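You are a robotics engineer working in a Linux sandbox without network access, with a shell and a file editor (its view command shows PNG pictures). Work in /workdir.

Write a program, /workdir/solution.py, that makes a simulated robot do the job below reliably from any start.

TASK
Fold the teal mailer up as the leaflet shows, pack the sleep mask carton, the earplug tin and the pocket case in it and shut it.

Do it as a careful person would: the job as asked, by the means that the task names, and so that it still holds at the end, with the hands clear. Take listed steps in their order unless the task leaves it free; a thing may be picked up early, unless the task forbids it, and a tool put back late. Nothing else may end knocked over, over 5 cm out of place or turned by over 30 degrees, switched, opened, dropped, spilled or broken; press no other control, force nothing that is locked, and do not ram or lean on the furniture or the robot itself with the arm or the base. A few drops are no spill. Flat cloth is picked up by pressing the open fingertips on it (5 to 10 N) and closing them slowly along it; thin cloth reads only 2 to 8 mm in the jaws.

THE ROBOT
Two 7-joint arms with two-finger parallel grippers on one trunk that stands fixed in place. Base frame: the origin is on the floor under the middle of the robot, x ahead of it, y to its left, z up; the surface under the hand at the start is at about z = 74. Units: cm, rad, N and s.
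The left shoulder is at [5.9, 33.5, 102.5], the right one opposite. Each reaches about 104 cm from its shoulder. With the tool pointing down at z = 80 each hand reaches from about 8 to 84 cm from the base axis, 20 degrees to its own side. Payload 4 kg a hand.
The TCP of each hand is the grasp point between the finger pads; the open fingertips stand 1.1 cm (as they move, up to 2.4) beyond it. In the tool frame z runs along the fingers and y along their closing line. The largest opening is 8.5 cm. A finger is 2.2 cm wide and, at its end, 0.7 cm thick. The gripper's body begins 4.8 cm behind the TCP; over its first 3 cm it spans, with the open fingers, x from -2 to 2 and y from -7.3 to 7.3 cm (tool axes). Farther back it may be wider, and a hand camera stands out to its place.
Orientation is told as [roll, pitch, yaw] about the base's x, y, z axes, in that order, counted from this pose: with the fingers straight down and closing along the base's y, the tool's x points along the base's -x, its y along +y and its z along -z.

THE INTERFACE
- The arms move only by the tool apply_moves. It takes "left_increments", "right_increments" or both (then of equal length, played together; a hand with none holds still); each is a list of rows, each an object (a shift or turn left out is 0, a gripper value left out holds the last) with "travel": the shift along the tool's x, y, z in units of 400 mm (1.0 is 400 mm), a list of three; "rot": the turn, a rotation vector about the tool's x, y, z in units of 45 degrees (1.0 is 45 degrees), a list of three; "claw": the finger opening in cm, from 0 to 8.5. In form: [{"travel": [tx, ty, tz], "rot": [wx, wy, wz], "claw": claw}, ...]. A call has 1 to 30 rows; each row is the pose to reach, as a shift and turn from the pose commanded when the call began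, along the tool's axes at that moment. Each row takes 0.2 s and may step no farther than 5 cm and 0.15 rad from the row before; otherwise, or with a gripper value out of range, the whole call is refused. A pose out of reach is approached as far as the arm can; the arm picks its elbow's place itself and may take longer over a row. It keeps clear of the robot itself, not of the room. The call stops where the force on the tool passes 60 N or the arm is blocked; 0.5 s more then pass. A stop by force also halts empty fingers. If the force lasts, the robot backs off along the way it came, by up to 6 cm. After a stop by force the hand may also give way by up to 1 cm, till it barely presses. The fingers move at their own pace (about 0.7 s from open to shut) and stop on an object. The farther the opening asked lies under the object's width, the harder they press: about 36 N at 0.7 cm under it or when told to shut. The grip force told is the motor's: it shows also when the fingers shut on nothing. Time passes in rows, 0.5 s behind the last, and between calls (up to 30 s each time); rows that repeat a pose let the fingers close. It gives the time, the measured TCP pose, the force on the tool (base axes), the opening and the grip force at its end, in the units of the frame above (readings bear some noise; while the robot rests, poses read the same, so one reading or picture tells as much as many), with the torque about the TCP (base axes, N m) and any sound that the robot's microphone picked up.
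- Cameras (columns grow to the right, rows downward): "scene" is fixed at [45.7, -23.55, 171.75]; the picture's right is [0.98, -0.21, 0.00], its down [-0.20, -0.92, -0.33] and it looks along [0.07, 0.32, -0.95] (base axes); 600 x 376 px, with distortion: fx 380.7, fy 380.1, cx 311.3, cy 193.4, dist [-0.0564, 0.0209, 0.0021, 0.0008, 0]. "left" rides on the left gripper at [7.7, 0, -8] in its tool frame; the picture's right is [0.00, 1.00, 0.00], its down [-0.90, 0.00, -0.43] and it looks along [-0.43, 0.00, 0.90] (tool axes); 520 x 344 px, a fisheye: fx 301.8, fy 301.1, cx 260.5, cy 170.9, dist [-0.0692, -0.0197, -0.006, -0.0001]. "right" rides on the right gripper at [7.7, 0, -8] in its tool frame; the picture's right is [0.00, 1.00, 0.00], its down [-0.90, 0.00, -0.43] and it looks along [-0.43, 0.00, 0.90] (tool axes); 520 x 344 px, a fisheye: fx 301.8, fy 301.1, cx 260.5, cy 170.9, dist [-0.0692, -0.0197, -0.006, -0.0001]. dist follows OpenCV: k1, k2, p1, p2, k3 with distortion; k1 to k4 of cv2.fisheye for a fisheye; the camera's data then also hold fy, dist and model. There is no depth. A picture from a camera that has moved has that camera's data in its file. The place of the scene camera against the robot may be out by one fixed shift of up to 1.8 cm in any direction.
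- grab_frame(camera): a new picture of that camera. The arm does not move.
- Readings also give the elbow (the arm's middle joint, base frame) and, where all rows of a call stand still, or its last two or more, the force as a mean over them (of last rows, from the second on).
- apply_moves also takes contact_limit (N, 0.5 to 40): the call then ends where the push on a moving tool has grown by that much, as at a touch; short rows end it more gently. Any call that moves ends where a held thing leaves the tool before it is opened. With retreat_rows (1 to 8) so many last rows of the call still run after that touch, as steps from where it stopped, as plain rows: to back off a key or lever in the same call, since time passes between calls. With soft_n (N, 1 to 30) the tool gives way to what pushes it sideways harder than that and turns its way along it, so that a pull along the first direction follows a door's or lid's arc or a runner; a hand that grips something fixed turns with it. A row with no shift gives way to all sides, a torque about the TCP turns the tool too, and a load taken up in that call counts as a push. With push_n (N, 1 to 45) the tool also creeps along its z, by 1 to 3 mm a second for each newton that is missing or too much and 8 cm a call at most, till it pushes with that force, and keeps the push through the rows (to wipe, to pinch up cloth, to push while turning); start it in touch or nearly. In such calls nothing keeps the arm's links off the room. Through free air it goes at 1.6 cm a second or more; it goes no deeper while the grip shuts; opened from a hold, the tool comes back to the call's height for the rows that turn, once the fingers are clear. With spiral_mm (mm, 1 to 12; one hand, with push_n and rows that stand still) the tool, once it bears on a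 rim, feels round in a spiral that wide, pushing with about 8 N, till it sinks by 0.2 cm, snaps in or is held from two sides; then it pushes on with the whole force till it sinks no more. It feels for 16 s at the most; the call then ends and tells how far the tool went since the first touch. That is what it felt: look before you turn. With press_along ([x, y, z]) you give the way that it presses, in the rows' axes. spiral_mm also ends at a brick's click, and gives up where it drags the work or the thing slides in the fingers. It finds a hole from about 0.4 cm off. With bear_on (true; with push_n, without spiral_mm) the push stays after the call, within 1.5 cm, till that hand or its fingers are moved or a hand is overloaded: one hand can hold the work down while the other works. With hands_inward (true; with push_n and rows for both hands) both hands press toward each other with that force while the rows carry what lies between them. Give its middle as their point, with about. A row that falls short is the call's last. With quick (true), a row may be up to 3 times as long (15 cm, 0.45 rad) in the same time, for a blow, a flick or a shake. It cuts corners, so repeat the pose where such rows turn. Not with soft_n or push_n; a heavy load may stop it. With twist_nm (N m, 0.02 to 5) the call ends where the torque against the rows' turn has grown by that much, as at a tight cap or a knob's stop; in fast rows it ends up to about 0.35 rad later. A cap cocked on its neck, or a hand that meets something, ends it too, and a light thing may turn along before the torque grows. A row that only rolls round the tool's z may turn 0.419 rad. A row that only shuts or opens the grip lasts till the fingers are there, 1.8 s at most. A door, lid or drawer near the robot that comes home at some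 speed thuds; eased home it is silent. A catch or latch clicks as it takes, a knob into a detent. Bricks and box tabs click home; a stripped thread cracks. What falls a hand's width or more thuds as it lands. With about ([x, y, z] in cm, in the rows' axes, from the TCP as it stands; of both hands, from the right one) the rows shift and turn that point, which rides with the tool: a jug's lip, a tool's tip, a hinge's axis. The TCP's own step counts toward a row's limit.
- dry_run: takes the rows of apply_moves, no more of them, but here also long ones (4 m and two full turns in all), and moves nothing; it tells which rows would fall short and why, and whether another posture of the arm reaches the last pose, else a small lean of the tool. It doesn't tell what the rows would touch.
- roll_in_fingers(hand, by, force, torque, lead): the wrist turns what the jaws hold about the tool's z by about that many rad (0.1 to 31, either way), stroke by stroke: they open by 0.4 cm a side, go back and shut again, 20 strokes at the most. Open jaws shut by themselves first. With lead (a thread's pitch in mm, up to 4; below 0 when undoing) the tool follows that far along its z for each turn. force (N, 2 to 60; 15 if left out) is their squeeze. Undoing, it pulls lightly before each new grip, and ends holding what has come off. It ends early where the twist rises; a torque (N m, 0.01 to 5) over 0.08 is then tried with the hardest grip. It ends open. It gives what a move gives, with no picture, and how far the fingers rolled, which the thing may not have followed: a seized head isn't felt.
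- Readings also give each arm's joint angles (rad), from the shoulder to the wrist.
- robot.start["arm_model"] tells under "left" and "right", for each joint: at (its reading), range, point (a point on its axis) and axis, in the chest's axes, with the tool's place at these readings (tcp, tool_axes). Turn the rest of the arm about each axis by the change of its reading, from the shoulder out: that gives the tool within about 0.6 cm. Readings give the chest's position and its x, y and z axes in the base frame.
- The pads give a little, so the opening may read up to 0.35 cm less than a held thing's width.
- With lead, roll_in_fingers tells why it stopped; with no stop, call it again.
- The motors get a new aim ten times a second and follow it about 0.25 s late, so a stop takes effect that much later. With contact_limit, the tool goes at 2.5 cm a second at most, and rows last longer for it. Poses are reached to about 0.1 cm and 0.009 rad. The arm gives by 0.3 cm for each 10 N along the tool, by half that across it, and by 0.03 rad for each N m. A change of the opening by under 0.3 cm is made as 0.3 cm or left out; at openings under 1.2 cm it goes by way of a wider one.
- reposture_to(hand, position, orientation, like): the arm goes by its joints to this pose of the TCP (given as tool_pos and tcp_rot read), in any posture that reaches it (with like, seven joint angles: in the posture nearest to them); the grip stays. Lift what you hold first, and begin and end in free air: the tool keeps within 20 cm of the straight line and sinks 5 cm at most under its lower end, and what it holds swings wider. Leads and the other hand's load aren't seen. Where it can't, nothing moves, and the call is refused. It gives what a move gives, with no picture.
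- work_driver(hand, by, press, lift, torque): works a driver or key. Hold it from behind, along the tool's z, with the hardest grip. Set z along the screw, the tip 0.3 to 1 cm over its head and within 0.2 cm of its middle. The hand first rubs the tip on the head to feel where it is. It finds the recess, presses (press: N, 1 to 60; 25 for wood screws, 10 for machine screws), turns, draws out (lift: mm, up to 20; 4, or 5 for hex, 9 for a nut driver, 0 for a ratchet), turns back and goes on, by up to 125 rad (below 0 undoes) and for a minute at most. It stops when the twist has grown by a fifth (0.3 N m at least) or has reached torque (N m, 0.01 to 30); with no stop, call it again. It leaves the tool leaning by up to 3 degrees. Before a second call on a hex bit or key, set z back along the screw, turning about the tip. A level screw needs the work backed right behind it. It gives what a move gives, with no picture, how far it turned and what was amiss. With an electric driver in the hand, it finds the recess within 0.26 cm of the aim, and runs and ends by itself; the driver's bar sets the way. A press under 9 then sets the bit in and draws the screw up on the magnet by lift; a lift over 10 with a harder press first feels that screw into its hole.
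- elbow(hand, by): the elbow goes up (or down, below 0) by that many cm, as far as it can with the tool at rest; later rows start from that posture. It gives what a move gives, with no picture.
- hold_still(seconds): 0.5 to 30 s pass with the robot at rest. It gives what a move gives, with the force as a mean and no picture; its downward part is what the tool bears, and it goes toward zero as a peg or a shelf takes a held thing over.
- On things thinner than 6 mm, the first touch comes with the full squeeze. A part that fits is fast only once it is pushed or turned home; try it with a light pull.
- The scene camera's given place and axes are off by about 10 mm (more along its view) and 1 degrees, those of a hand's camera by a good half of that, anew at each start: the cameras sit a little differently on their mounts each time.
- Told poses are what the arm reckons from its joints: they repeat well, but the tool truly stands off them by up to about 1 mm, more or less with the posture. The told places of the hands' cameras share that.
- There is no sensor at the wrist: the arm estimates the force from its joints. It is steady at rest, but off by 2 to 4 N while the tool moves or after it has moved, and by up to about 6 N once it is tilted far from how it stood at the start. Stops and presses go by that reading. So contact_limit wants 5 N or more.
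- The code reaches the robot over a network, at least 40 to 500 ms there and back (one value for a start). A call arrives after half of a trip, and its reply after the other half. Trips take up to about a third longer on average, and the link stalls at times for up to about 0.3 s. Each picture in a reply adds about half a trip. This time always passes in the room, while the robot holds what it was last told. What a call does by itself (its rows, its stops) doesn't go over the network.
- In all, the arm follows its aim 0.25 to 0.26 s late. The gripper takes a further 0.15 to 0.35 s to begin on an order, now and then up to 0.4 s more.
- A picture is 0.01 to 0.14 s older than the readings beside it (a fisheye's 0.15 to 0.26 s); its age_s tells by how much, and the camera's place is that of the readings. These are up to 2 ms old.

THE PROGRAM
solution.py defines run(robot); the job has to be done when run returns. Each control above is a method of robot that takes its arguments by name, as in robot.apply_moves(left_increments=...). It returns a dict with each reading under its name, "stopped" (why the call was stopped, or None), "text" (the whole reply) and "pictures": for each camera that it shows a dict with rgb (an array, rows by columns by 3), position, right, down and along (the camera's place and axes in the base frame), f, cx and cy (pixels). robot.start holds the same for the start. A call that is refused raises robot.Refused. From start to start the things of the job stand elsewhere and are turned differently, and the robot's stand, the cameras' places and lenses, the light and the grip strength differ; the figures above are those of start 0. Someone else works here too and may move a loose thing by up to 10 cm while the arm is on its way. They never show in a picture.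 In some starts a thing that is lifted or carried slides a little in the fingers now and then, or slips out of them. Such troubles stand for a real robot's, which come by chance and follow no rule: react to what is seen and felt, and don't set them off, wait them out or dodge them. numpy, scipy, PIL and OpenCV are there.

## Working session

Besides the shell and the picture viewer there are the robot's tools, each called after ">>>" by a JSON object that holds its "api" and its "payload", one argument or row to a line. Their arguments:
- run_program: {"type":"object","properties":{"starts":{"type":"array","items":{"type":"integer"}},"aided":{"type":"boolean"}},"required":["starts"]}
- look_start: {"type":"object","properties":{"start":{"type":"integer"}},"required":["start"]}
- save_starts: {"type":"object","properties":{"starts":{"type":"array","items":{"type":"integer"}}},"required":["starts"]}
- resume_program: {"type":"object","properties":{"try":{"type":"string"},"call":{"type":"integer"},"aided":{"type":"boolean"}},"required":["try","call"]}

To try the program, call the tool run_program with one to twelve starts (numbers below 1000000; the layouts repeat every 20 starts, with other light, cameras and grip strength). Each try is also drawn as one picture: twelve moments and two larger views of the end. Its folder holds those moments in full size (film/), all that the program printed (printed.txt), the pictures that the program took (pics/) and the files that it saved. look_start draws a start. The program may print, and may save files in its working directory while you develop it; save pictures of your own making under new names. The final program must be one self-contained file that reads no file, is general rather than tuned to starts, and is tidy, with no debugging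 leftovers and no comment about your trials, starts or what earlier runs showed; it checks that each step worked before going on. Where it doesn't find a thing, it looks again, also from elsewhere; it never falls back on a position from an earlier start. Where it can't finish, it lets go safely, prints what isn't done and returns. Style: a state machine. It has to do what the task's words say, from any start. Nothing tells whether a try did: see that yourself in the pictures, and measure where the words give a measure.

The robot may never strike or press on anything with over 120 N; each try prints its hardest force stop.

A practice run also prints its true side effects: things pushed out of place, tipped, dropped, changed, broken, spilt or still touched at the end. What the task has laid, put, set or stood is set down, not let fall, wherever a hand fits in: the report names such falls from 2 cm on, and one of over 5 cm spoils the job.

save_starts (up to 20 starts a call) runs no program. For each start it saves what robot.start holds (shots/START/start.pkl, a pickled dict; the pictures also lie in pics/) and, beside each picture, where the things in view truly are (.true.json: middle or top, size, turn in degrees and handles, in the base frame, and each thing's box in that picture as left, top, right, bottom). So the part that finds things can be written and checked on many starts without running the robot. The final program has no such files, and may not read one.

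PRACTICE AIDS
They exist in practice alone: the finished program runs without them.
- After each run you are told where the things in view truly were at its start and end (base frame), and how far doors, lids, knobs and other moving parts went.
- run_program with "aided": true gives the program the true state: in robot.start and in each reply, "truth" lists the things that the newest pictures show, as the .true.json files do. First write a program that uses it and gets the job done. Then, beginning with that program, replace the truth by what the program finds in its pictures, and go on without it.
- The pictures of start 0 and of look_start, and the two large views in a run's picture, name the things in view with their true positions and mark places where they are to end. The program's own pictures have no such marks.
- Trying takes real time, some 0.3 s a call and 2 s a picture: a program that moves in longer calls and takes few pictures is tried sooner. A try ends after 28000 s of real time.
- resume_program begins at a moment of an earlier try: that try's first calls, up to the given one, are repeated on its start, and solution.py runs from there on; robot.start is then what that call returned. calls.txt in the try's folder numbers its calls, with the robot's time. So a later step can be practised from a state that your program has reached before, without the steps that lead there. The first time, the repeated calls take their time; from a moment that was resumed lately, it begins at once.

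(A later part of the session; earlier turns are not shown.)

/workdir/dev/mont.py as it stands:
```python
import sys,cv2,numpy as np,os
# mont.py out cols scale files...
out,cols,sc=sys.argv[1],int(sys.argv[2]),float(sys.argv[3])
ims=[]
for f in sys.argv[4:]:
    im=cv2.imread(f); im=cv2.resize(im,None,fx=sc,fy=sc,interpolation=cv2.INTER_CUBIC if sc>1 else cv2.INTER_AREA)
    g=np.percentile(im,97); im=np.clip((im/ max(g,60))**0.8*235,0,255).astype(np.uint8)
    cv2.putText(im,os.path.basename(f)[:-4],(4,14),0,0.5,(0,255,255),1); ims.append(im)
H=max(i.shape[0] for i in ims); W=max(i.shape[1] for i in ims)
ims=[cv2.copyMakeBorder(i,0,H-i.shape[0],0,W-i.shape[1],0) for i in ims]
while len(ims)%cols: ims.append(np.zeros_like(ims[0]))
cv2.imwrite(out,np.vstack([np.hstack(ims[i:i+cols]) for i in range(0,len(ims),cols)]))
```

```bash
cd /workdir && cat runs/088_start106/log.txt | cut -c1-300 | head -42
```

```text
0 == survey () try0 t=0
21 == find_tray () try0 t=52
  31 locate carton(46.2,-4.3) e[-0.  -0.  -1.  -0.3] tin(38.6,-5.5) e[-0.2  0.1 -0.5 -0.2] case(32.1,-7.1) e[ 0.1 -0.  -2.7  0.1] [67. 65. 81.]
  38 locate carton(46.3,-4.5) e[ 0.1 -0.2 -0.6 -0.4] tin(38.7,-5.7) e[-0.1 -0.1 -2.4 -0.2] case(31.9,-7.3) e[-0.1 -0.2 -0.4 -0.4] [53. 74. 65.]
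39 == square_up () try0 t=84
  45 look [40.9 30.4  3.5] err [-0.1  0.  -0.5] sup 0.94 
  53 look [37.8 25.5  1.4] err [-0.1  0.1 -0.6] sup 0.95 
54 == raise_front_wall () try0 t=109
  63 look [37.8 25.6  2. ] err [-0.1  0.2  0. ] sup 0.74 
  79 look [37.4 25.4  1.8] err [-0.1 -0.  -0.2] sup 0.93 rfe -25/-28 lfe -25/-28 FR 90/91
80 == raise_back_wall () try0 t=192
  102 look [36.8 25.4  2. ] err [-0.   0.1 -0. ] sup 0.82 
103 == crease_back_wall () try0 t=250
   ! 114 ['stopped in row 4 (left hand): the held thing left the tool; the commanded pose is now the measured one']
  119 look [37.8 25.8  5. ] err [-0.  0. -0.] sup 0.91 LI 6/6 lbe -12/-9 FR 78/78
120 == fold_ears (1,) try0 t=297
  128 look [44.9 26.7 -0.2] err [-0.1  0.1 -0.2] sup 0.85 BA 71/72
  143 look [44.9 26.6 -0.1] err [-0.1  0.  -0.1] sup 0.87 lbe 91/92 lfe 96/92
144 == fold_ears (-1,) try0 t=376
  153 look [44.8 26.6 -0.1] err [-0.1 -0.1 -0.1] sup 0.76 BA 62/64
  169 look [44.9 26.6 -0.1] err [-0.1  0.  -0.1] sup 0.88 rbe 89/90 rfe 103/101
170 == roll_side (-1,) try0 t=462
  179 look [45.1 26.7  0.3] err [-0.1 -0.   0.3] sup 0.74 BA 66/68
   ! 199 ['stopped in row 2 (right hand): the held thing left the tool; the commanded pose is now the measured one']
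  TROUBLE 226 the tabs do not click home ['roll_side:1254', 'lock_side:1226'] |l[2.8 8.6 3.2] F[0. 1. 4.] o0.29 |r[-0.  -8.5  0.8] F[-1.  1.  2.] o0.91
232 == roll_side (-1,) try1 t=601
  241 look [44.8 26.7  1.7] err [-0.2  0.1 -0.3] sup 0.77 rs 100/79 ro 89/90 ri 85/100
  247 look [44.7 14.   0. ] err [-0.2  0.1  0. ] sup 0.68 BA 80/83 ri 85/100 rs 100/79
   ! 257 ['heard: click, click']
  TROUBLE 286 the tabs do not click home ['roll_side:1254', 'lock_side:1226'] |l[2.8 8.7 3.2] F[3. 2. 5.] o0.29 |r[ 0.  -8.5  0.7] F[-2. -1.  2.] o0.96
292 == roll_side (-1,) try2 t=730
  301 look [44.6 13.8  1.8] err [-0.2  0.  -0.2] sup 0.75 rs 87/82 ro 90/90 ri 42/97
  307 look [44.8 13.9 -0.2] err [-0.3 -0.  -0.2] sup 0.66 BA 87/89 ri 42/97
  TROUBLE 346 the tabs do not click home ['roll_side:1254', 'lock_side:1226'] |l[2.8 8.6 3.3] F[2. 0. 5.] o0.29 |r[-0.1 -8.5  0.7] F[-3.  0. -1.] o0.96
352 == roll_side (-1,) try3 t=858
  361 look [44.9 13.9  2.3] err [-0.2  0.  -0.7] sup 0.74 rs 35/83 ro 89/90 ri 76/96
  367 look [45.  13.9 -0.2] err [-0.1  0.  -0.2] sup 0.68 BA 88/89 ri 76/96 rs 35/83
  TROUBLE 406 the tabs do not click home ['roll_side:1254', 'lock_side:1226'] |l[2.8 8.6 3.2] F[2. 1. 4.] o0.29 |r[-0.2 -8.5  0.6] F[-3.  1. -1.] o0.96
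412 == roll_side (-1,) try4 t=983
  421 look [44.8 14.   1.9] err [-0.2  0.1 -0.1] sup 0.73 rs 45/84 ro 88/90 ri 88/95
  427 look [44.9 13.9 -0.4] err [ 0.  -0.  -0.4] sup 0.67 BA 88/90 rs 45/84
   ! 440 ['stops so far: 1, the hardest at 61 N', 'stopped in row 2 (right hand): the force on the tool passed its limit at 61 N (the readings are from after the stop); the commanded pose is now the measured one']
```

```bash
cd /workdir && sed -n 1135,1158p runs/088_start119/solution.py; awk '$1>=90 && $1<=110' runs/088_start119/joints.txt
```

```text
        """Lift the blank by its front wall so that a finger gets under the lid, and fold the back wall upright."""
        arms, frame = self.arms, self.frame
        if self.box["back"] > 40:
            return
        self.take_front_wall(LEFT)
        arms.move(RIGHT, under_lid(frame, -19, 12), under_lid(frame, -19))
        down, tilt = arms.goal[LEFT], turn(frame.axes[:, 0], -12)
        if arms.move(LEFT, Pose(down.p + frame.axes @ vec(2.5, 0, 15.5), tilt @ down.R, None), step=2, carrying=True):
            raise Trouble("the blank slipped out of the jaws")
        self.peek("lifted")
        arms.move(RIGHT, under_lid(frame, -9), behind_back_wall(frame, LID_RAISED), step=2)
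        self.peek("entered")
        arms.move(LEFT, down._replace(p=down.p + 6 * UP), down, step=1.5)
        self.peek("lowered")
        self.leave_front_wall(LEFT)
        lean = roomy_lean(lambda lean: frame.pose((-0.2, 1, 0), tool(270, -8, lean)))
        self.press(LEFT, (-0.2, 1), tool(270, -8, lean), 0.8)
        arms.move(RIGHT, *[behind_back_wall(frame, a) for a in sweep(LID_RAISED, 97)])
        arms.wait(8 + 4 * self.tries)
        self.peek("up")
        arms.move(RIGHT, *[behind_back_wall(frame, a) for a in sweep(90, LID_RAISED)], behind_back_wall(frame, LID_RAISED, -19))
        self.unpress(LEFT)
        self.box.update(front=84, back=47)
        self.look({"front": 15, "back": 47})
90.00 40.97 49.96 102.01 -0.01 -0.00 1.57 14.10 37.22 143.61 -0.42 0.22 0.04 1.70 -0.01 1.22 2.04 42.98 -37.97 101.99 -0.00 -0.00 -1.57 13.60 -36.60 143.71 -0.38 0.21 -0.30 1.73 0.07 1.22 1.64
91.00 40.97 49.97 102.01 -0.01 -0.00 1.57 14.10 37.22 143.61 -0.42 0.22 0.04 1.70 -0.01 1.22 2.04 42.98 -37.97 101.98 -0.01 -0.00 -1.57 13.60 -36.60 143.71 -0.38 0.21 -0.30 1.73 0.07 1.22 1.64
92.00 31.78 18.53 84.29 -0.01 -0.35 -1.58 20.00 32.42 142.19 0.08 0.34 -0.08 2.40 -0.75 0.48 -1.03 43.04 -37.99 102.00 -0.00 -0.00 -1.57 13.60 -36.60 143.71 -0.38 0.21 -0.30 1.72 0.07 1.22 1.64
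93.00 31.69 18.48 79.47 -0.01 -0.35 -1.58 26.89 35.23 138.99 -0.08 0.53 -0.30 2.44 -0.94 0.24 -0.82 43.03 -38.00 101.99 -0.00 -0.00 -1.57 13.60 -36.70 143.68 -0.38 0.21 -0.30 1.72 0.07 1.22 1.64
94.00 31.69 18.49 79.47 -0.01 -0.35 -1.58 26.91 35.30 138.91 -0.08 0.53 -0.30 2.44 -0.94 0.24 -0.81 43.04 -37.99 101.99 -0.00 -0.00 -1.57 13.60 -36.70 143.68 -0.38 0.21 -0.30 1.72 0.07 1.22 1.64
95.00 31.69 18.49 79.46 -0.01 -0.35 -1.58 26.91 35.30 138.91 -0.08 0.53 -0.30 2.44 -0.94 0.24 -0.81 49.71 -6.98 79.22 0.63 1.14 -0.90 39.20 -57.77 109.90 -0.62 1.41 -0.86 1.82 -0.68 0.53 2.73
96.00 34.33 18.57 95.07 -0.01 -0.56 -1.58 12.80 34.69 143.99 -0.17 0.17 -0.11 2.21 -0.69 0.94 -1.03 49.70 -7.02 79.20 0.62 1.14 -0.91 39.20 -57.79 110.09 -0.62 1.40 -0.86 1.82 -0.68 0.53 2.73
97.00 34.23 18.71 94.98 -0.01 -0.55 -1.57 12.62 34.70 144.00 -0.17 0.16 -0.11 2.21 -0.68 0.93 -1.05 50.20 6.74 80.64 1.16 1.04 -0.37 42.91 -52.49 97.10 -0.46 1.71 -1.19 1.74 -0.35 0.26 2.69
98.00 31.66 18.54 79.56 -0.00 -0.35 -1.58 26.90 36.41 138.80 -0.14 0.53 -0.36 2.44 -0.91 0.22 -0.84 50.01 6.89 80.56 1.15 1.04 -0.38 42.91 -52.39 97.00 -0.46 1.71 -1.19 1.74 -0.35 0.24 2.69
99.00 31.70 18.49 79.51 -0.01 -0.35 -1.58 26.90 35.80 138.92 -0.11 0.53 -0.33 2.44 -0.90 0.23 -0.86 50.01 6.90 80.57 1.15 1.04 -0.38 42.99 -52.40 97.10 -0.46 1.71 -1.19 1.74 -0.35 0.25 2.69
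100.00 31.79 18.52 89.54 -0.01 -0.35 -1.58 13.70 32.80 143.92 0.09 0.18 -0.06 2.32 -0.56 0.67 -1.27 50.02 6.90 80.56 1.15 1.04 -0.38 42.99 -52.40 97.10 -0.46 1.71 -1.19 1.74 -0.35 0.25 2.69
101.00 36.98 16.09 78.43 0.14 -0.35 -1.61 30.81 39.60 135.81 -0.23 0.67 -0.62 2.40 -0.97 -0.08 -0.83 50.04 6.87 80.41 1.16 1.03 -0.37 42.90 -52.39 96.91 -0.46 1.72 -1.19 1.74 -0.35 0.25 2.70
102.00 37.25 16.28 77.02 0.15 -0.34 -1.61 33.00 41.30 133.72 -0.27 0.74 -0.69 2.40 -0.92 -0.18 -0.86 49.93 6.84 80.45 1.16 1.03 -0.37 42.90 -52.52 96.80 -0.46 1.72 -1.19 1.74 -0.35 0.25 2.70
103.00 36.93 16.21 76.94 0.14 -0.35 -1.61 32.99 41.11 133.70 -0.27 0.74 -0.68 2.40 -0.91 -0.17 -0.86 47.65 6.88 83.00 1.30 0.56 -0.01 43.21 -52.09 97.80 -0.45 1.70 -1.28 1.69 0.14 0.42 2.70
104.00 36.84 16.46 77.51 0.14 -0.35 -1.61 32.10 40.90 134.51 -0.27 0.71 -0.67 2.41 -0.92 -0.14 -0.86 47.59 6.93 82.94 1.29 0.56 -0.01 43.21 -52.09 97.80 -0.45 1.70 -1.28 1.69 0.14 0.42 2.70
105.00 35.42 20.22 87.81 0.15 -0.35 -1.61 15.30 34.29 143.51 -0.08 0.23 -0.19 2.38 -0.70 0.46 -1.04 47.62 6.92 82.95 1.29 0.56 -0.01 43.21 -52.09 97.80 -0.45 1.70 -1.28 1.69 0.14 0.42 2.70
106.00 35.45 20.21 87.75 0.15 -0.35 -1.61 15.39 34.31 143.51 -0.08 0.23 -0.19 2.38 -0.69 0.46 -1.05 47.71 6.30 83.06 1.29 0.56 -0.01 43.01 -52.59 97.89 -0.46 1.70 -1.28 1.70 0.14 0.43 2.70
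107.00 35.45 20.21 87.75 0.15 -0.35 -1.61 15.39 34.31 143.51 -0.08 0.23 -0.19 2.38 -0.70 0.46 -1.05 49.22 -4.38 85.67 1.29 0.56 -0.01 38.00 -60.30 100.79 -0.68 1.63 -1.28 1.70 0.12 0.65 2.72
108.00 40.43 46.70 101.81 0.00 0.04 1.91 13.00 36.20 143.91 -0.36 0.18 0.06 1.75 -0.05 1.21 1.67 49.21 -4.31 85.65 1.29 0.56 -0.01 38.00 -60.29 100.72 -0.68 1.63 -1.28 1.70 0.12 0.65 2.72
109.00 41.07 50.00 101.96 -0.00 -0.00 1.57 14.18 37.31 143.50 -0.43 0.22 0.04 1.70 -0.01 1.22 2.04 49.21 -4.31 85.65 1.29 0.56 -0.01 38.00 -60.29 100.72 -0.68 1.63 -1.28 1.70 0.12 0.65 2.72
110.00 41.05 49.97 101.98 -0.00 -0.00 1.57 14.18 37.31 143.50 -0.42 0.22 0.04 1.70 -0.01 1.22 2.03 42.94 -37.90 102.06 0.00 0.00 -1.57 13.39 -42.40 142.80 -0.84 0.30 -0.91 1.72 0.25 1.25 1.44
```

```bash
cd /workdir && dev/mk "PEEK=['raise_back']; STOP='crease_back_wall'; TRUTH=False; HALT=True; CAMS=('scene','right')"
```

```text
(no output)
```

>>> {"api": "resume_program", "payload": {
  "try": "088_start119",
  "call": 88,
  "aided": true
}}

```text
start 119: the program ran to its end; ended at 277 s after 31 calls; force stops 0; side effects: none; picture: runs/089_start119/film.png
truly, at the start (base frame, cm): teal mailer middle [42.0, 17.9, 74.1], turned -117.0 degrees; sleep mask carton middle [52.5, -22.4, 75.3], turned -110.0 degrees; teal mailer inside top [42.4, 17.7, 74.3], turned -117.0 degrees; earplug tin middle [45.5, -19.6, 75.3], turned -122.0 degrees; pocket case middle [38.9, -17.4, 75.3], turned -106.0 degrees; teal mailer back wall middle [49.9, 14.0, 74.1], turned to -0.0 degrees (shut 90.0, open 0.0); teal mailer left back ear middle [54.7, 23.8, 74.1], turned to 0.0 degrees (shut 90.0, open 0.0); teal mailer lid middle [57.6, 10.1, 74.1], turned to -0.0 degrees (shut 90.0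, open 0.0); teal mailer left lid wing middle [62.1, 19.0, 74.1], turned to 0.0 degrees (shut 90.0, open 0.0); teal mailer left outer wall middle [47.4, 28.6, 74.1], turned to -0.0 degrees (shut 90.0, open 0.0); teal mailer left wall top middle [49.0, 31.7, 74.1], turned to 0.0 degrees (shut 90.0, open 0.0); teal mailer right back ear middle [44.8, 4.2, 74.1], turned to 0.0 degrees (shut 90.0, open 0.0); teal mailer right lid wing middle [53.1, 1.1, 74.1], turned to 0.0 degrees (shut 90.0, open 0.0); order tray middle [46.0, -19.8, 74.5], turned -112.0 degrees; teal mailer left inner wall middle [50.5, 34.8, 74.1], turned to 0.0 degrees (shut 90.0, open 0.0); teal mailer tuck flap middle [65.0, 6.3, 74.1], turned to -0.0 degrees (shut 90.0, open 0.0)
truly, at the end (base frame, cm): teal mailer middle [36.4, 14.0, 74.1], turned -92.0 degrees; sleep mask carton middle [52.5, -22.4, 75.3], turned -110.0 degrees; teal mailer inside top [36.8, 14.0, 74.3], turned -92.0 degrees; earplug tin middle [45.5, -19.6, 75.3], turned -122.0 degrees; pocket case middle [38.9, -17.4, 75.3], turned -106.0 degrees; teal mailer right front ear middle [29.1, 3.6, 77.1], turned to -29.7 degrees (shut 90.0, open 0.0); teal mailer left front ear middle [30.0, 25.0, 77.1], turned to -24.5 degrees (shut 90.0, open 0.0); teal mailer right lid wing middle [50.0, 3.6, 82.7], turned to 1.4 degrees (shut 90.0, open 0.0); teal mailer left lid wing middle [50.6, 23.6, 82.6], turned to 0.1 degrees (shut 90.0, open 0.0); teal mailer right back ear middle [43.6, 2.8, 76.6], turned to 8.9 degrees (shut 90.0, open 0.0); teal mailer right wall top middle [35.9, -1.5, 74.2], turned to 0.3 degrees (shut 90.0, open 0.0); teal mailer right outer wall middle [36.1, 2.0, 74.2], turned to 0.1 degrees (shut 90.0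, open 0.0); teal mailer left wall top middle [36.9, 29.5, 74.2], turned to 0.6 degrees (shut 90.0, open 0.0); teal mailer left outer wall middle [36.8, 26.0, 74.2], turned to 0.5 degrees (shut 90.0, open 0.0); teal mailer right inner wall middle [35.8, -4.9, 74.2], turned to 0.5 degrees (shut 90.0, open 0.0); teal mailer left inner wall middle [37.0, 32.9, 74.3], turned to 0.5 degrees (shut 90.0, open 0.0)
truly, parts that move: teal mailer back wall turns from 90 (shut) to 0 (open) degrees: -0 at the start, -0 to 89.3 on the way, 45.5 at the end; teal mailer left back ear turns from 90 (shut) to 0 (open) degrees: 0 at the start, -0.5 to 0.1 on the way, -0.5 at the end; teal mailer lid turns from 90 (shut) to 0 (open) degrees: -0 at the start, -0.1 to 2.9 on the way, 0.7 at the end; teal mailer left lid wing turns from 90 (shut) to 0 (open) degrees: 0 at the start, 0 to 0.1 on the way, 0.1 at the end; teal mailer left outer wall turns from 90 (shut) to 0 (open) degrees: -0 at the start, -0 to 6.1 on the way, 0.5 at the end; teal mailer left wall top turns from 90 (shut) to 0 (open) degrees: 0 at the start, 0 to 0.7 on the way, 0.6 at the end; teal mailer right back ear turns from 90 (shut) to 0 (open) degrees: 0 at the start, -13.2 to 23.5 on the way, 8.9 at the end; teal mailer right lid wing turns from 90 (shut) to 0 (open) degrees: 0 at the start, 0 to 12.7 on the way, 1.4 at the end
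```

```bash
cd /workdir && cat runs/089_start119/log.txt | cut -c1-420; ls runs/089_start119/pics; grep -h "look" runs/088_start*/log.txt | grep rbe | head -30
```

```text
resume /workdir/runs/088_start119/ckpt0088.pkl 0.1
88 == raise_back_wall () try0 t=210
  98 lifted |l[-3.1  2.8 19.1] F[-0.  1. -1.] o0.29 |r[ 12.4 -19.    4.1] F[ 1. -1. -0.] o0.00 [39.2, 12.7, 88.0] -1 t 30 FR63 [('rw', [17.4, -13.0, 8.2]), ('rbe', [9.6, -13.1, 12.3])]
  101 entered |l[-3.2  3.  19.1] F[-1.  5. -1.] o0.31 |r[12.8 -5.1  5.9] F[ 2. -7.  0.] o0.00 [39.4, 13.1, 88.6] 0 t 23 FR70 BA2 rw3 rbe-13 ro-3 [('LI', [18.6, -2.0, 9.0]), ('rw', [18.8, -11.9, 11.0]), ('rbe', [10.2, -12.4, 13.3])]
  104 lowered |l[-5.7  3.2  3.4] F[1. 2. 5.] o0.29 |r[12.6 -5.   5.9] F[ 2. -3. -1.] o0.00 [36.7, 14.3, 76.7] 0 t 26 FR116 rbe-0 ro0 
  112 up |l[-0.2  0.8  0.6] F[-1.  1. 14.] o0.00 |r[ 5.8 -5.1  9. ] F[ 7. -2.  1.] o0.00 [36.4, 14.0, 74.1] -2 t 0 rw1 BA89 FR88 LI3 rbe9 lfe-24 
  118 look [36.5 14.2 -2.1] err [ 0.1  0.2 -0.1] sup 0.74 rbe 0/9
119 == crease_back_wall () try0 t=276
124_scene.json
124_scene.png
125_right.json
125_right.png
127_scene.json
127_scene.png
128_right.json
128_right.png
130_scene.json
130_scene.png
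131_right.json
131_right.png
139_scene.json
139_scene.png
140_right.json
140_right.png
146_left.json
146_left.png
147_right.json
147_right.png
  169 look [44.9 26.6 -0.1] err [-0.1  0.  -0.1] sup 0.88 rbe 89/90 rfe 103/101
  127 look [36.3 14.5 -1.7] err [-0.1 -0.1 -0.7] sup 0.82 LI 1/1 rbe -13/-9 lbe -10/-9
  177 look [44.9 16.9 -0.4] err [-0.1 -0.  -0.4] sup 0.80 rbe 91/89 rfe 103/100
  119 look [40.8 21.7 -3. ] err [0.1 0.  0. ] sup 0.83 LI 0/1 rbe -11/-9 lbe -10/-9
  169 look [45.1 22.  -0.1] err [ 0.1  0.  -0.1] sup 0.84 rbe 91/92 rfe 96/98
  127 look [46.1 27.2  3.4] err [-0.1 -0.1  0.4] sup 0.89 LI 2/1 lbe -11/-8 rbe -10/-7
  177 look [47.  27.7  0.5] err [-0.2 -0.   0.5] sup 0.86 rbe 91/89 rfe 101/100
  119 look [46.1 14.1 -1.4] err [-0.1  0.1 -0.4] sup 0.85 LI 1/1 rbe -11/-8 lbe -10/-8
  169 look [46.7 14.1  0.1] err [-0.2  0.1  0.1] sup 0.84 rbe 93/90 rfe 106/103
  110 look [36.3 17.8  0. ] err [-0.  0.  0.] sup 0.85 rbe 0/9
  127 look [36.  17.8 -0.9] err [-0.   0.   0.1] sup 0.95 LI 1/1 rbe -12/-10 lbe -11/-10
  177 look [44.8 20.6 -0.4] err [-0.1 -0.  -0.4] sup 0.86 rbe 90/91 rfe 99/100
  127 look [35.8 14.2 -1.5] err [-0.  -0.   0.5] sup 0.84 LI 0/1 rbe -10/-9 lbe -10/-9
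  177 look [44.7 19.4 -0. ] err [-0.1 -0.  -0. ] sup 0.85 rbe 92/90 rfe 103/102
  127 look [35.9 16.4  2.1] err [-0.2  0.1  0.1] sup 0.94 LI 2/1 lbe -10/-9 rbe -12/-9
  177 look [44.9 14.   0.2] err [-0.2  0.1  0.2] sup 0.85 rbe 93/91 rfe 103/100
  127 look [36.3 18.4 -2.9] err [-0.   0.1  0.1] sup 0.89 LI 1/1 rbe -8/-8 lbe -9/-8
  177 look [44.9 20.1  0.2] err [-0.1  0.   0.2] sup 0.84 rbe 94/92 rfe 100/98
```

```bash
cd /workdir && python3 dev/mont.py /tmp/m.png 2 1.25 runs/089_start119/pics/{124_scene,125_right,127_scene,128_right,130_scene,131_right,139_scene,140_right}.png
```

```text
(no output)
```

View /tmp/m.png

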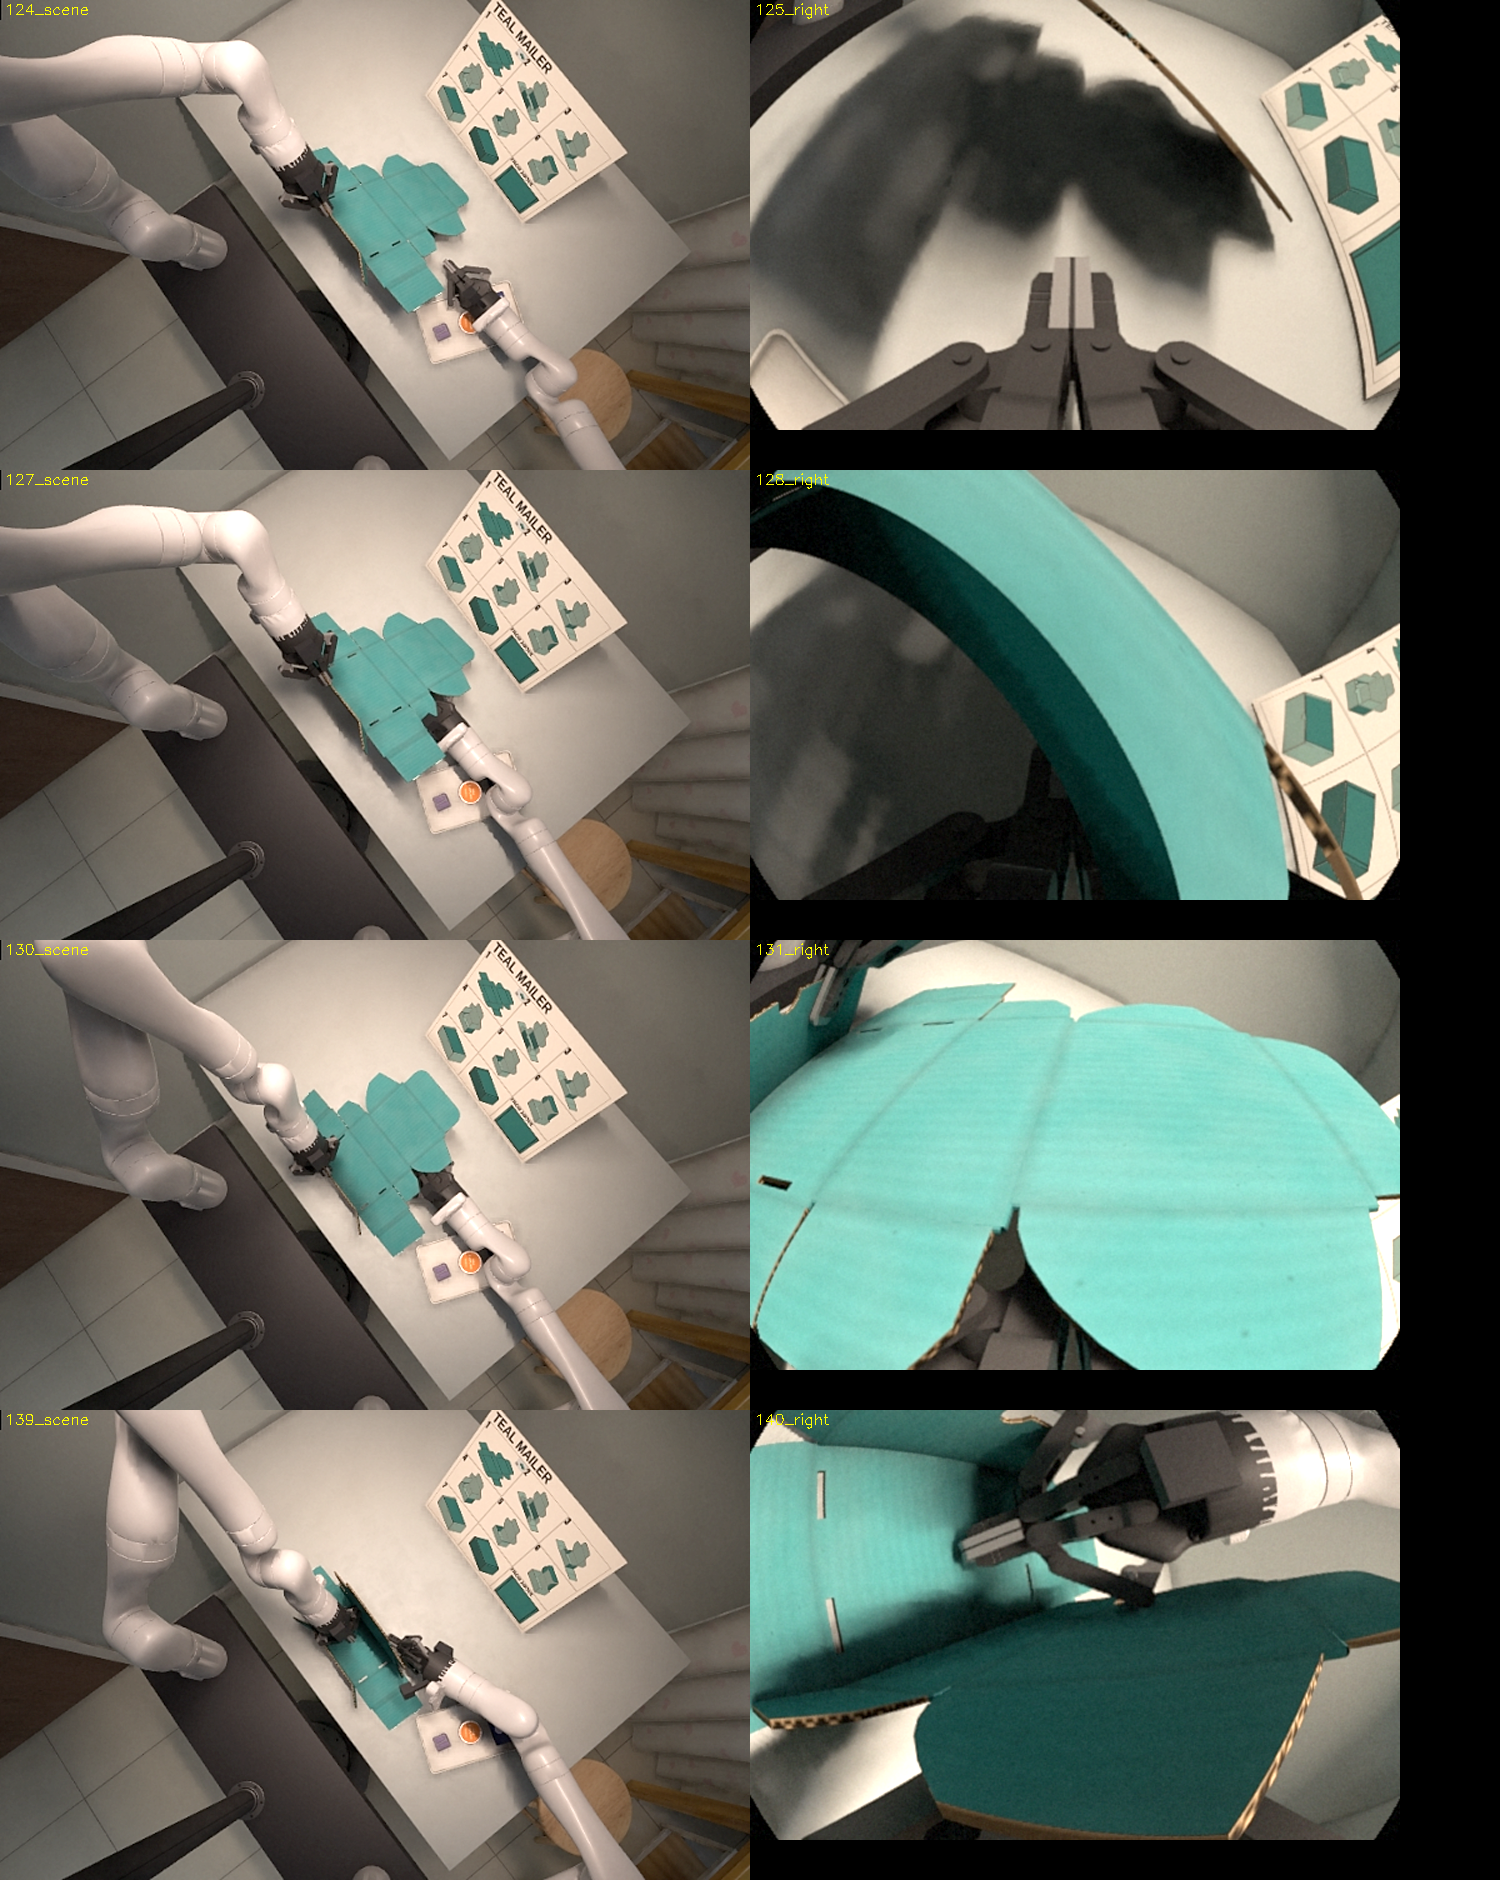

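```bash
cd /workdir && awk '$1>=100 && $1<=112 {print $1,$2,$3,$4,"|",$18,$19,$20,$21,$22,$23}' runs/089_start119/joints.txt; for s in 106 108 109 110 111 113 115 116 117; do grep -B1 -A1 "== raise_back_wall" runs/088_start$s/log.txt | grep look | cut -c1-60; echo; done; python3 dev/mont.py /tmp/m.png 2 1.2 runs/088_start119/film/0[78]*.png $(ls runs/088_start119/pics/*.png | tail -16 | head -4)
```

```text
102.00 31.72 18.49 79.66 | 49.87 6.88 80.37 1.14 1.04 -0.39
105.00 31.72 18.49 79.67 | 49.87 6.90 80.37 1.14 1.04 -0.39
106.00 31.82 18.43 89.68 | 49.86 6.90 80.37 1.14 1.04 -0.39
107.00 36.99 16.06 78.56 | 49.87 6.86 80.23 1.15 1.04 -0.39
108.00 37.30 16.24 77.02 | 49.85 6.83 80.30 1.16 1.04 -0.38
109.00 36.83 16.04 76.83 | 43.76 7.09 83.90 1.20 0.27 0.17
110.00 36.82 16.04 76.83 | 43.74 7.08 83.89 1.20 0.27 0.17
  79 look [37.4 25.4  1.8] err [-0.1 -0.  -0.2] sup 0.93 rfe
  102 look [36.8 25.4  2. ] err [-0.   0.1 -0. ] sup 0.82 

  87 look [37.1 14.4 -0.9] err [ 0.  -0.   0.1] sup 0.93 rfe
  110 look [36.5 14.5 -1.4] err [-0.  -0.  -0.4] sup 0.73 

  79 look [41.8 21.6 -1.3] err [ 0.1 -0.  -0.3] sup 0.94 rfe
  102 look [41.  21.7 -2.4] err [ 0.1  0.  -0.4] sup 0.76 

  87 look [47.3 27.   3.3] err [-0.2 -0.1  0.3] sup 0.94 lfe
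  110 look [46.3 27.2  3.9] err [-0.1 -0.1 -0.1] sup 0.78 

  79 look [47.1 13.9  0.1] err [-0.1  0.1  0.1] sup 0.95 rfe
  102 look [46.4 14.1 -0.8] err [-0.   0.1  0.2] sup 0.78 

  87 look [37.1 17.9  0.3] err [-0.1  0.   0.3] sup 0.93 rfe
  110 look [36.3 17.8  0. ] err [-0.  0.  0.] sup 0.85 rbe 0

  87 look [36.9 14.1  0.6] err [-0.  -0.1  0.6] sup 0.96 rfe
  110 look [36.  14.2 -1. ] err [ 0. -0.  0.] sup 0.76 

  87 look [37.3 16.4  3.8] err [-0.2  0.  -0.2] sup 0.95 rfe
  110 look [36.2 16.4  2.5] err [-0.2  0.1 -0.5] sup 0.84 

  87 look [37.3 18.2 -1.3] err [-0.   0.  -0.3] sup 0.96 lfe
  110 look [36.7 18.4 -2.1] err [ 0.1  0.1 -0.1] sup 0.83 
```

View /tmp/m.png

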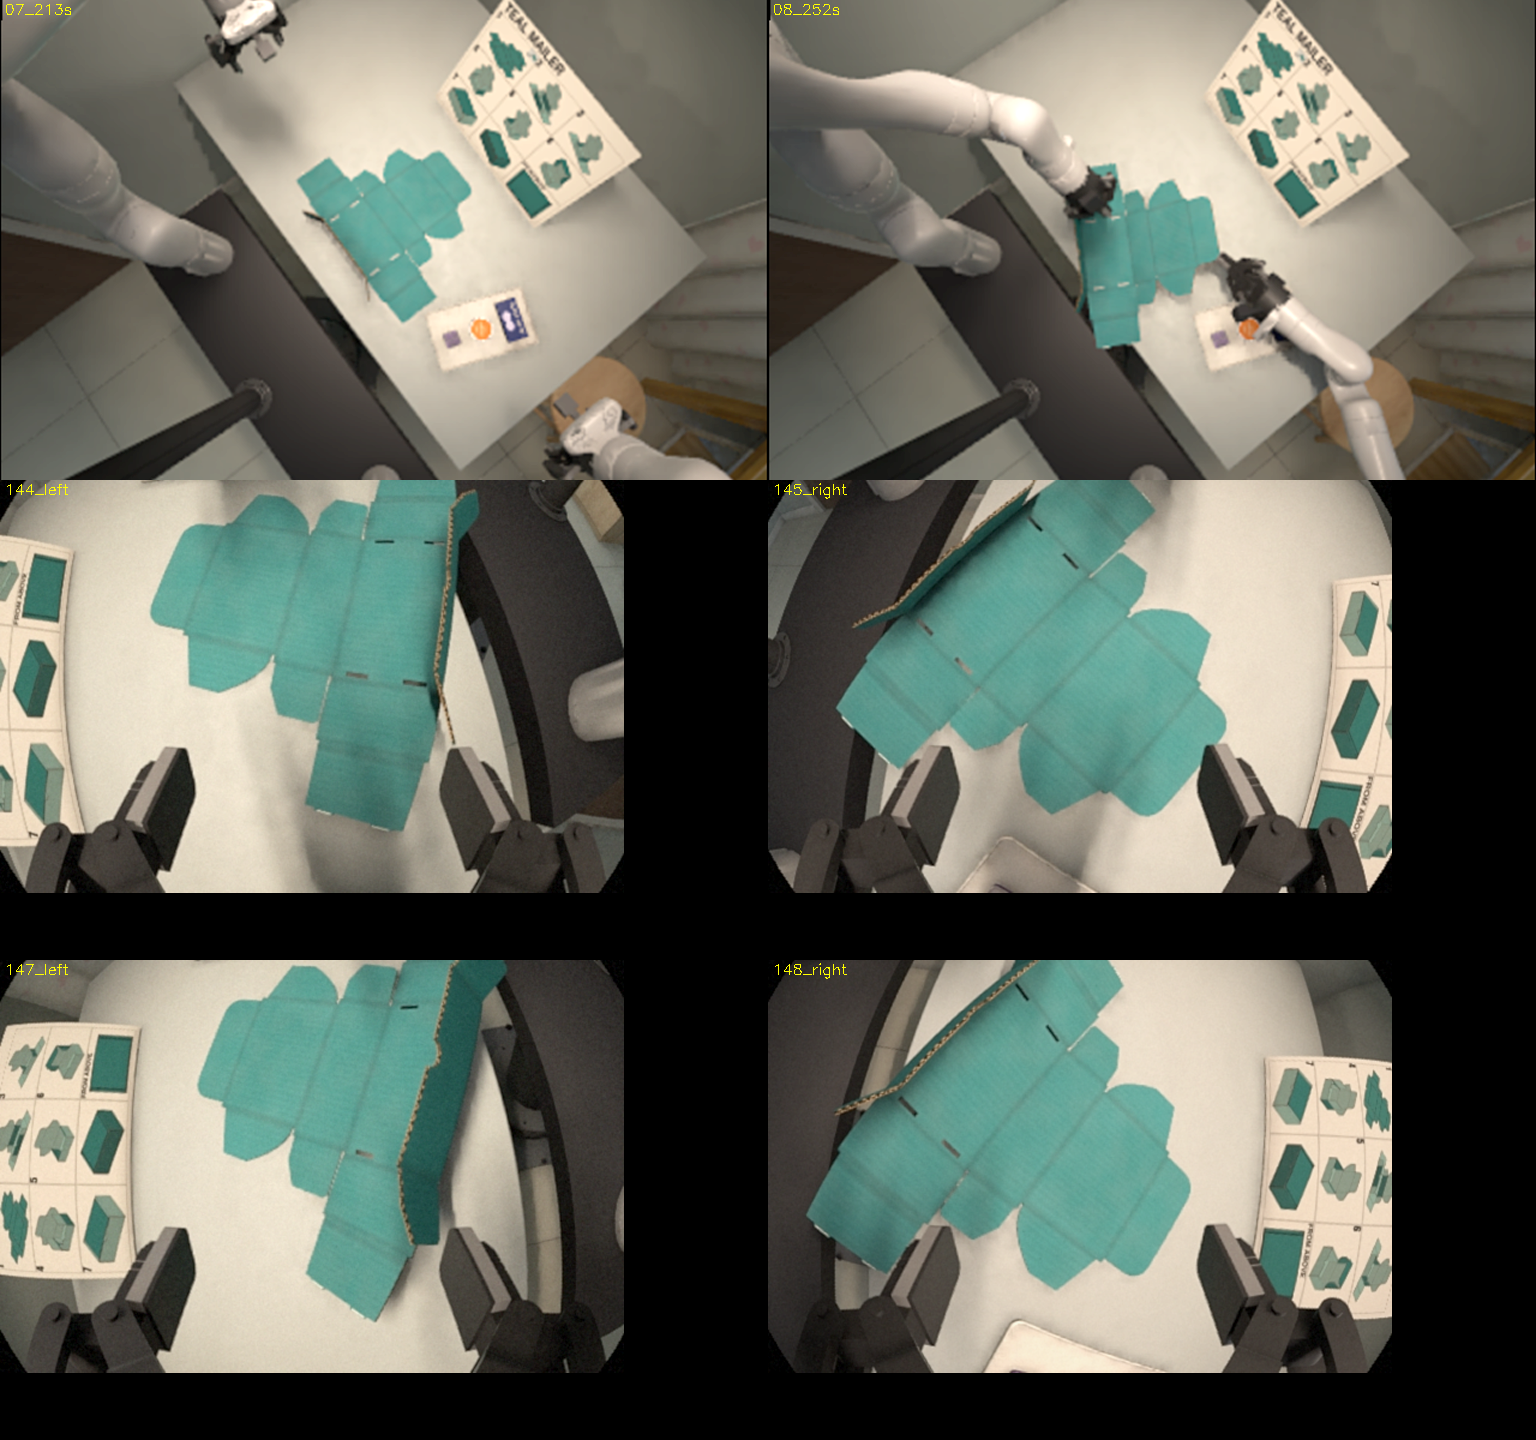

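```bash
cd /workdir && cat dev/ed.py; awk '$1>=186 && $1<=228 || $1>=248 && $1<=262 {print $1,"|",$18,$19,$20,$21,$22,$23, "|", $27,$28,$29,$30,$31,$32,$33}' runs/088_start106/joints.txt; python3 dev/mont.py /tmp/m.png 2 1.3 $(ls runs/088_start106/pics/*.png | tail -20 | head -4)
```

```text
def sub(f,a,b,n=1):
    f=f if '/' in f else __import__('glob').glob(f'/workdir/src/{f}_*.py')[0]
    s=open(f).read(); assert s.count(a)>=1,(f,a); open(f,'w').write(s.replace(a,b) if n==0 else s.replace(a,b,n))
def between(f,a,b,new):
    f=f if '/' in f else __import__('glob').glob(f'/workdir/src/{f}_*.py')[0]
    s=open(f).read(); i=s.index(a); j=s.index(b,i+1); open(f,'w').write(s[:i]+new+s[j:])
186.00 | 45.28 9.06 85.87 0.00 -0.00 0.00 | 0.54 0.87 -0.56 1.27 0.46 1.13 2.01
187.00 | 45.26 12.39 86.94 0.00 -0.00 0.00 | 0.61 0.91 -0.56 1.13 0.46 1.22 2.00
188.00 | 45.24 19.13 82.63 0.00 -0.00 0.01 | 0.73 1.07 -0.53 0.90 0.48 1.26 1.99
189.00 | 45.24 19.12 82.61 0.00 -0.00 0.01 | 0.73 1.07 -0.53 0.91 0.48 1.26 1.99
190.00 | 45.24 19.11 82.59 0.00 -0.00 0.01 | 0.73 1.07 -0.53 0.90 0.48 1.26 1.99
191.00 | 45.23 19.12 82.59 0.00 -0.00 0.01 | 0.73 1.07 -0.53 0.91 0.48 1.26 1.99
192.00 | 45.23 19.11 82.59 0.00 -0.00 0.01 | 0.73 1.07 -0.53 0.90 0.48 1.26 1.99
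193.00 | 45.23 19.10 82.59 0.00 -0.00 0.01 | 0.73 1.07 -0.53 0.90 0.48 1.26 1.99
194.00 | 45.23 19.10 82.58 0.00 -0.00 0.01 | 0.73 1.07 -0.53 0.90 0.48 1.26 1.99
195.00 | 45.18 19.06 82.57 0.00 -0.00 0.01 | 0.73 1.07 -0.52 0.91 0.48 1.26 1.98
196.00 | 45.29 19.00 82.58 0.00 -0.00 0.00 | 0.73 1.07 -0.52 0.91 0.48 1.26 1.98
197.00 | 45.21 19.04 79.64 0.00 -0.00 0.00 | 0.73 1.11 -0.51 0.93 0.49 1.20 1.97
198.00 | 45.31 19.76 77.87 -0.01 -0.00 0.01 | 0.75 1.15 -0.50 0.89 0.50 1.20 1.98
199.00 | 45.31 19.51 77.49 0.00 0.00 0.01 | 0.74 1.15 -0.51 0.92 0.50 1.18 1.98
200.00 | 45.17 19.58 77.34 0.00 0.00 0.01 | 0.74 1.15 -0.51 0.92 0.50 1.18 1.97
201.00 | 45.10 19.19 77.13 0.00 0.00 0.01 | 0.74 1.14 -0.51 0.94 0.50 1.16 1.97
202.00 | 45.05 18.83 77.38 0.00 0.00 0.01 | 0.73 1.13 -0.51 0.96 0.50 1.15 1.97
203.00 | 45.11 18.54 77.23 0.00 0.00 0.01 | 0.72 1.13 -0.51 0.98 0.50 1.14 1.97
204.00 | 45.14 18.36 77.25 0.01 0.00 0.01 | 0.72 1.12 -0.51 0.99 0.50 1.14 1.97
205.00 | 45.15 18.13 77.22 0.00 0.00 0.01 | 0.72 1.12 -0.51 0.99 0.50 1.13 1.97
206.00 | 45.12 18.15 77.21 0.00 0.00 0.01 | 0.72 1.12 -0.51 0.99 0.50 1.13 1.97
207.00 | 45.12 18.15 77.21 0.00 0.00 0.01 | 0.72 1.12 -0.51 0.99 0.50 1.14 1.97
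208.00 | 45.06 18.17 77.21 0.00 0.00 0.01 | 0.72 1.12 -0.51 0.99 0.50 1.14 1.97
209.00 | 45.06 18.18 77.21 0.00 0.00 0.01 | 0.72 1.12 -0.51 0.99 0.50 1.14 1.97
210.00 | 45.07 18.19 77.21 0.00 0.00 0.01 | 0.72 1.12 -0.51 0.99 0.50 1.14 1.97
211.00 | 45.07 18.19 77.21 0.00 0.00 0.01 | 0.72 1.12 -0.51 0.99 0.50 1.14 1.97
212.00 | 45.08 18.19 77.21 0.00 0.00 0.01 | 0.72 1.12 -0.51 0.99 0.50 1.14 1.97
213.00 | 45.08 18.18 77.21 0.00 0.00 0.01 | 0.72 1.12 -0.51 0.99 0.50 1.14 1.97
214.00 | 45.09 18.19 77.21 0.00 0.00 0.01 | 0.72 1.12 -0.51 0.99 0.50 1.14 1.97
215.00 | 45.10 18.20 77.21 0.00 0.00 0.01 | 0.72 1.12 -0.51 0.99 0.50 1.14 1.97
216.00 | 45.10 18.20 77.21 0.00 0.00 0.01 | 0.72 1.12 -0.51 0.99 0.50 1.14 1.97
217.00 | 45.10 18.19 77.21 0.00 0.00 0.01 | 0.72 1.12 -0.51 0.99 0.50 1.14 1.97
218.00 | 45.10 18.19 77.21 0.00 0.00 0.01 | 0.72 1.12 -0.51 0.99 0.50 1.14 1.97
219.00 | 45.10 18.20 77.21 0.00 0.00 0.01 | 0.72 1.12 -0.51 0.99 0.50 1.14 1.97
220.00 | 45.11 18.21 77.20 0.00 0.00 0.01 | 0.72 1.12 -0.51 0.98 0.50 1.14 1.97
221.00 | 45.11 18.20 77.20 0.00 0.00 0.01 | 0.72 1.12 -0.51 0.99 0.50 1.14 1.97
222.00 | 45.11 18.20 77.20 0.00 0.00 0.01 | 0.72 1.12 -0.51 0.99 0.50 1.14 1.97
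223.00 | 45.11 18.20 77.20 0.00 0.00 0.01 | 0.72 1.12 -0.51 0.99 0.50 1.14 1.97
224.00 | 45.11 18.20 77.20 0.00 0.00 0.01 | 0.72 1.12 -0.51 0.99 0.50 1.14 1.97
225.00 | 45.10 18.21 77.17 0.00 0.00 0.01 | 0.72 1.12 -0.51 0.98 0.50 1.14 1.97
226.00 | 45.10 18.20 77.17 0.00 0.00 0.01 | 0.72 1.12 -0.51 0.99 0.50 1.14 1.97
227.00 | 45.13 18.16 77.79 0.00 0.00 0.00 | 0.72 1.11 -0.51 0.99 0.50 1.15 1.96
228.00 | 45.04 18.16 88.86 0.00 0.00 0.00 | 0.73 0.99 -0.54 0.87 0.46 1.37 2.00
248.00 | 44.68 -0.20 86.84 -0.00 0.00 -0.00 | 0.32 0.75 -0.66 1.53 0.51 1.04 2.03
249.00 | 44.77 6.44 82.36 -0.00 0.00 -0.00 | 0.47 0.89 -0.61 1.39 0.55 1.03 1.95
250.00 | 44.77 6.43 82.41 -0.00 0.00 -0.00 | 0.47 0.89 -0.61 1.40 0.55 1.03 1.95
251.00 | 44.77 6.43 82.40 -0.00 0.00 -0.00 | 0.47 0.89 -0.61 1.39 0.55 1.03 1.95
252.00 | 44.77 6.43 82.41 -0.00 0.00 -0.00 | 0.47 0.89 -0.61 1.40 0.55 1.03 1.95
253.00 | 44.77 6.42 82.40 -0.00 0.00 -0.00 | 0.47 0.89 -0.61 1.40 0.55 1.03 1.95
254.00 | 44.77 6.43 82.41 -0.00 0.00 -0.00 | 0.47 0.89 -0.61 1.40 0.55 1.03 1.95
255.00 | 44.77 6.43 82.41 -0.00 0.00 -0.00 | 0.47 0.89 -0.61 1.40 0.55 1.03 1.95
256.00 | 44.75 6.42 82.39 -0.00 0.00 -0.00 | 0.47 0.89 -0.61 1.40 0.55 1.03 1.95
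257.00 | 44.76 6.41 82.42 -0.00 0.00 -0.00 | 0.47 0.89 -0.61 1.40 0.55 1.03 1.95
258.00 | 44.75 6.44 79.45 -0.00 0.00 -0.00 | 0.48 0.93 -0.59 1.42 0.57 0.97 1.93
259.00 | 44.81 7.18 77.68 -0.01 0.00 -0.00 | 0.50 0.97 -0.58 1.40 0.58 0.96 1.92
260.00 | 44.78 6.86 77.30 -0.01 0.00 -0.00 | 0.50 0.97 -0.57 1.41 0.59 0.94 1.92
261.00 | 44.75 6.44 77.07 -0.01 0.00 -0.00 | 0.49 0.97 -0.57 1.42 0.59 0.93 1.92
262.00 | 44.73 6.13 77.08 -0.00 0.00 -0.00 | 0.48 0.96 -0.57 1.44 0.59 0.92 1.92
```

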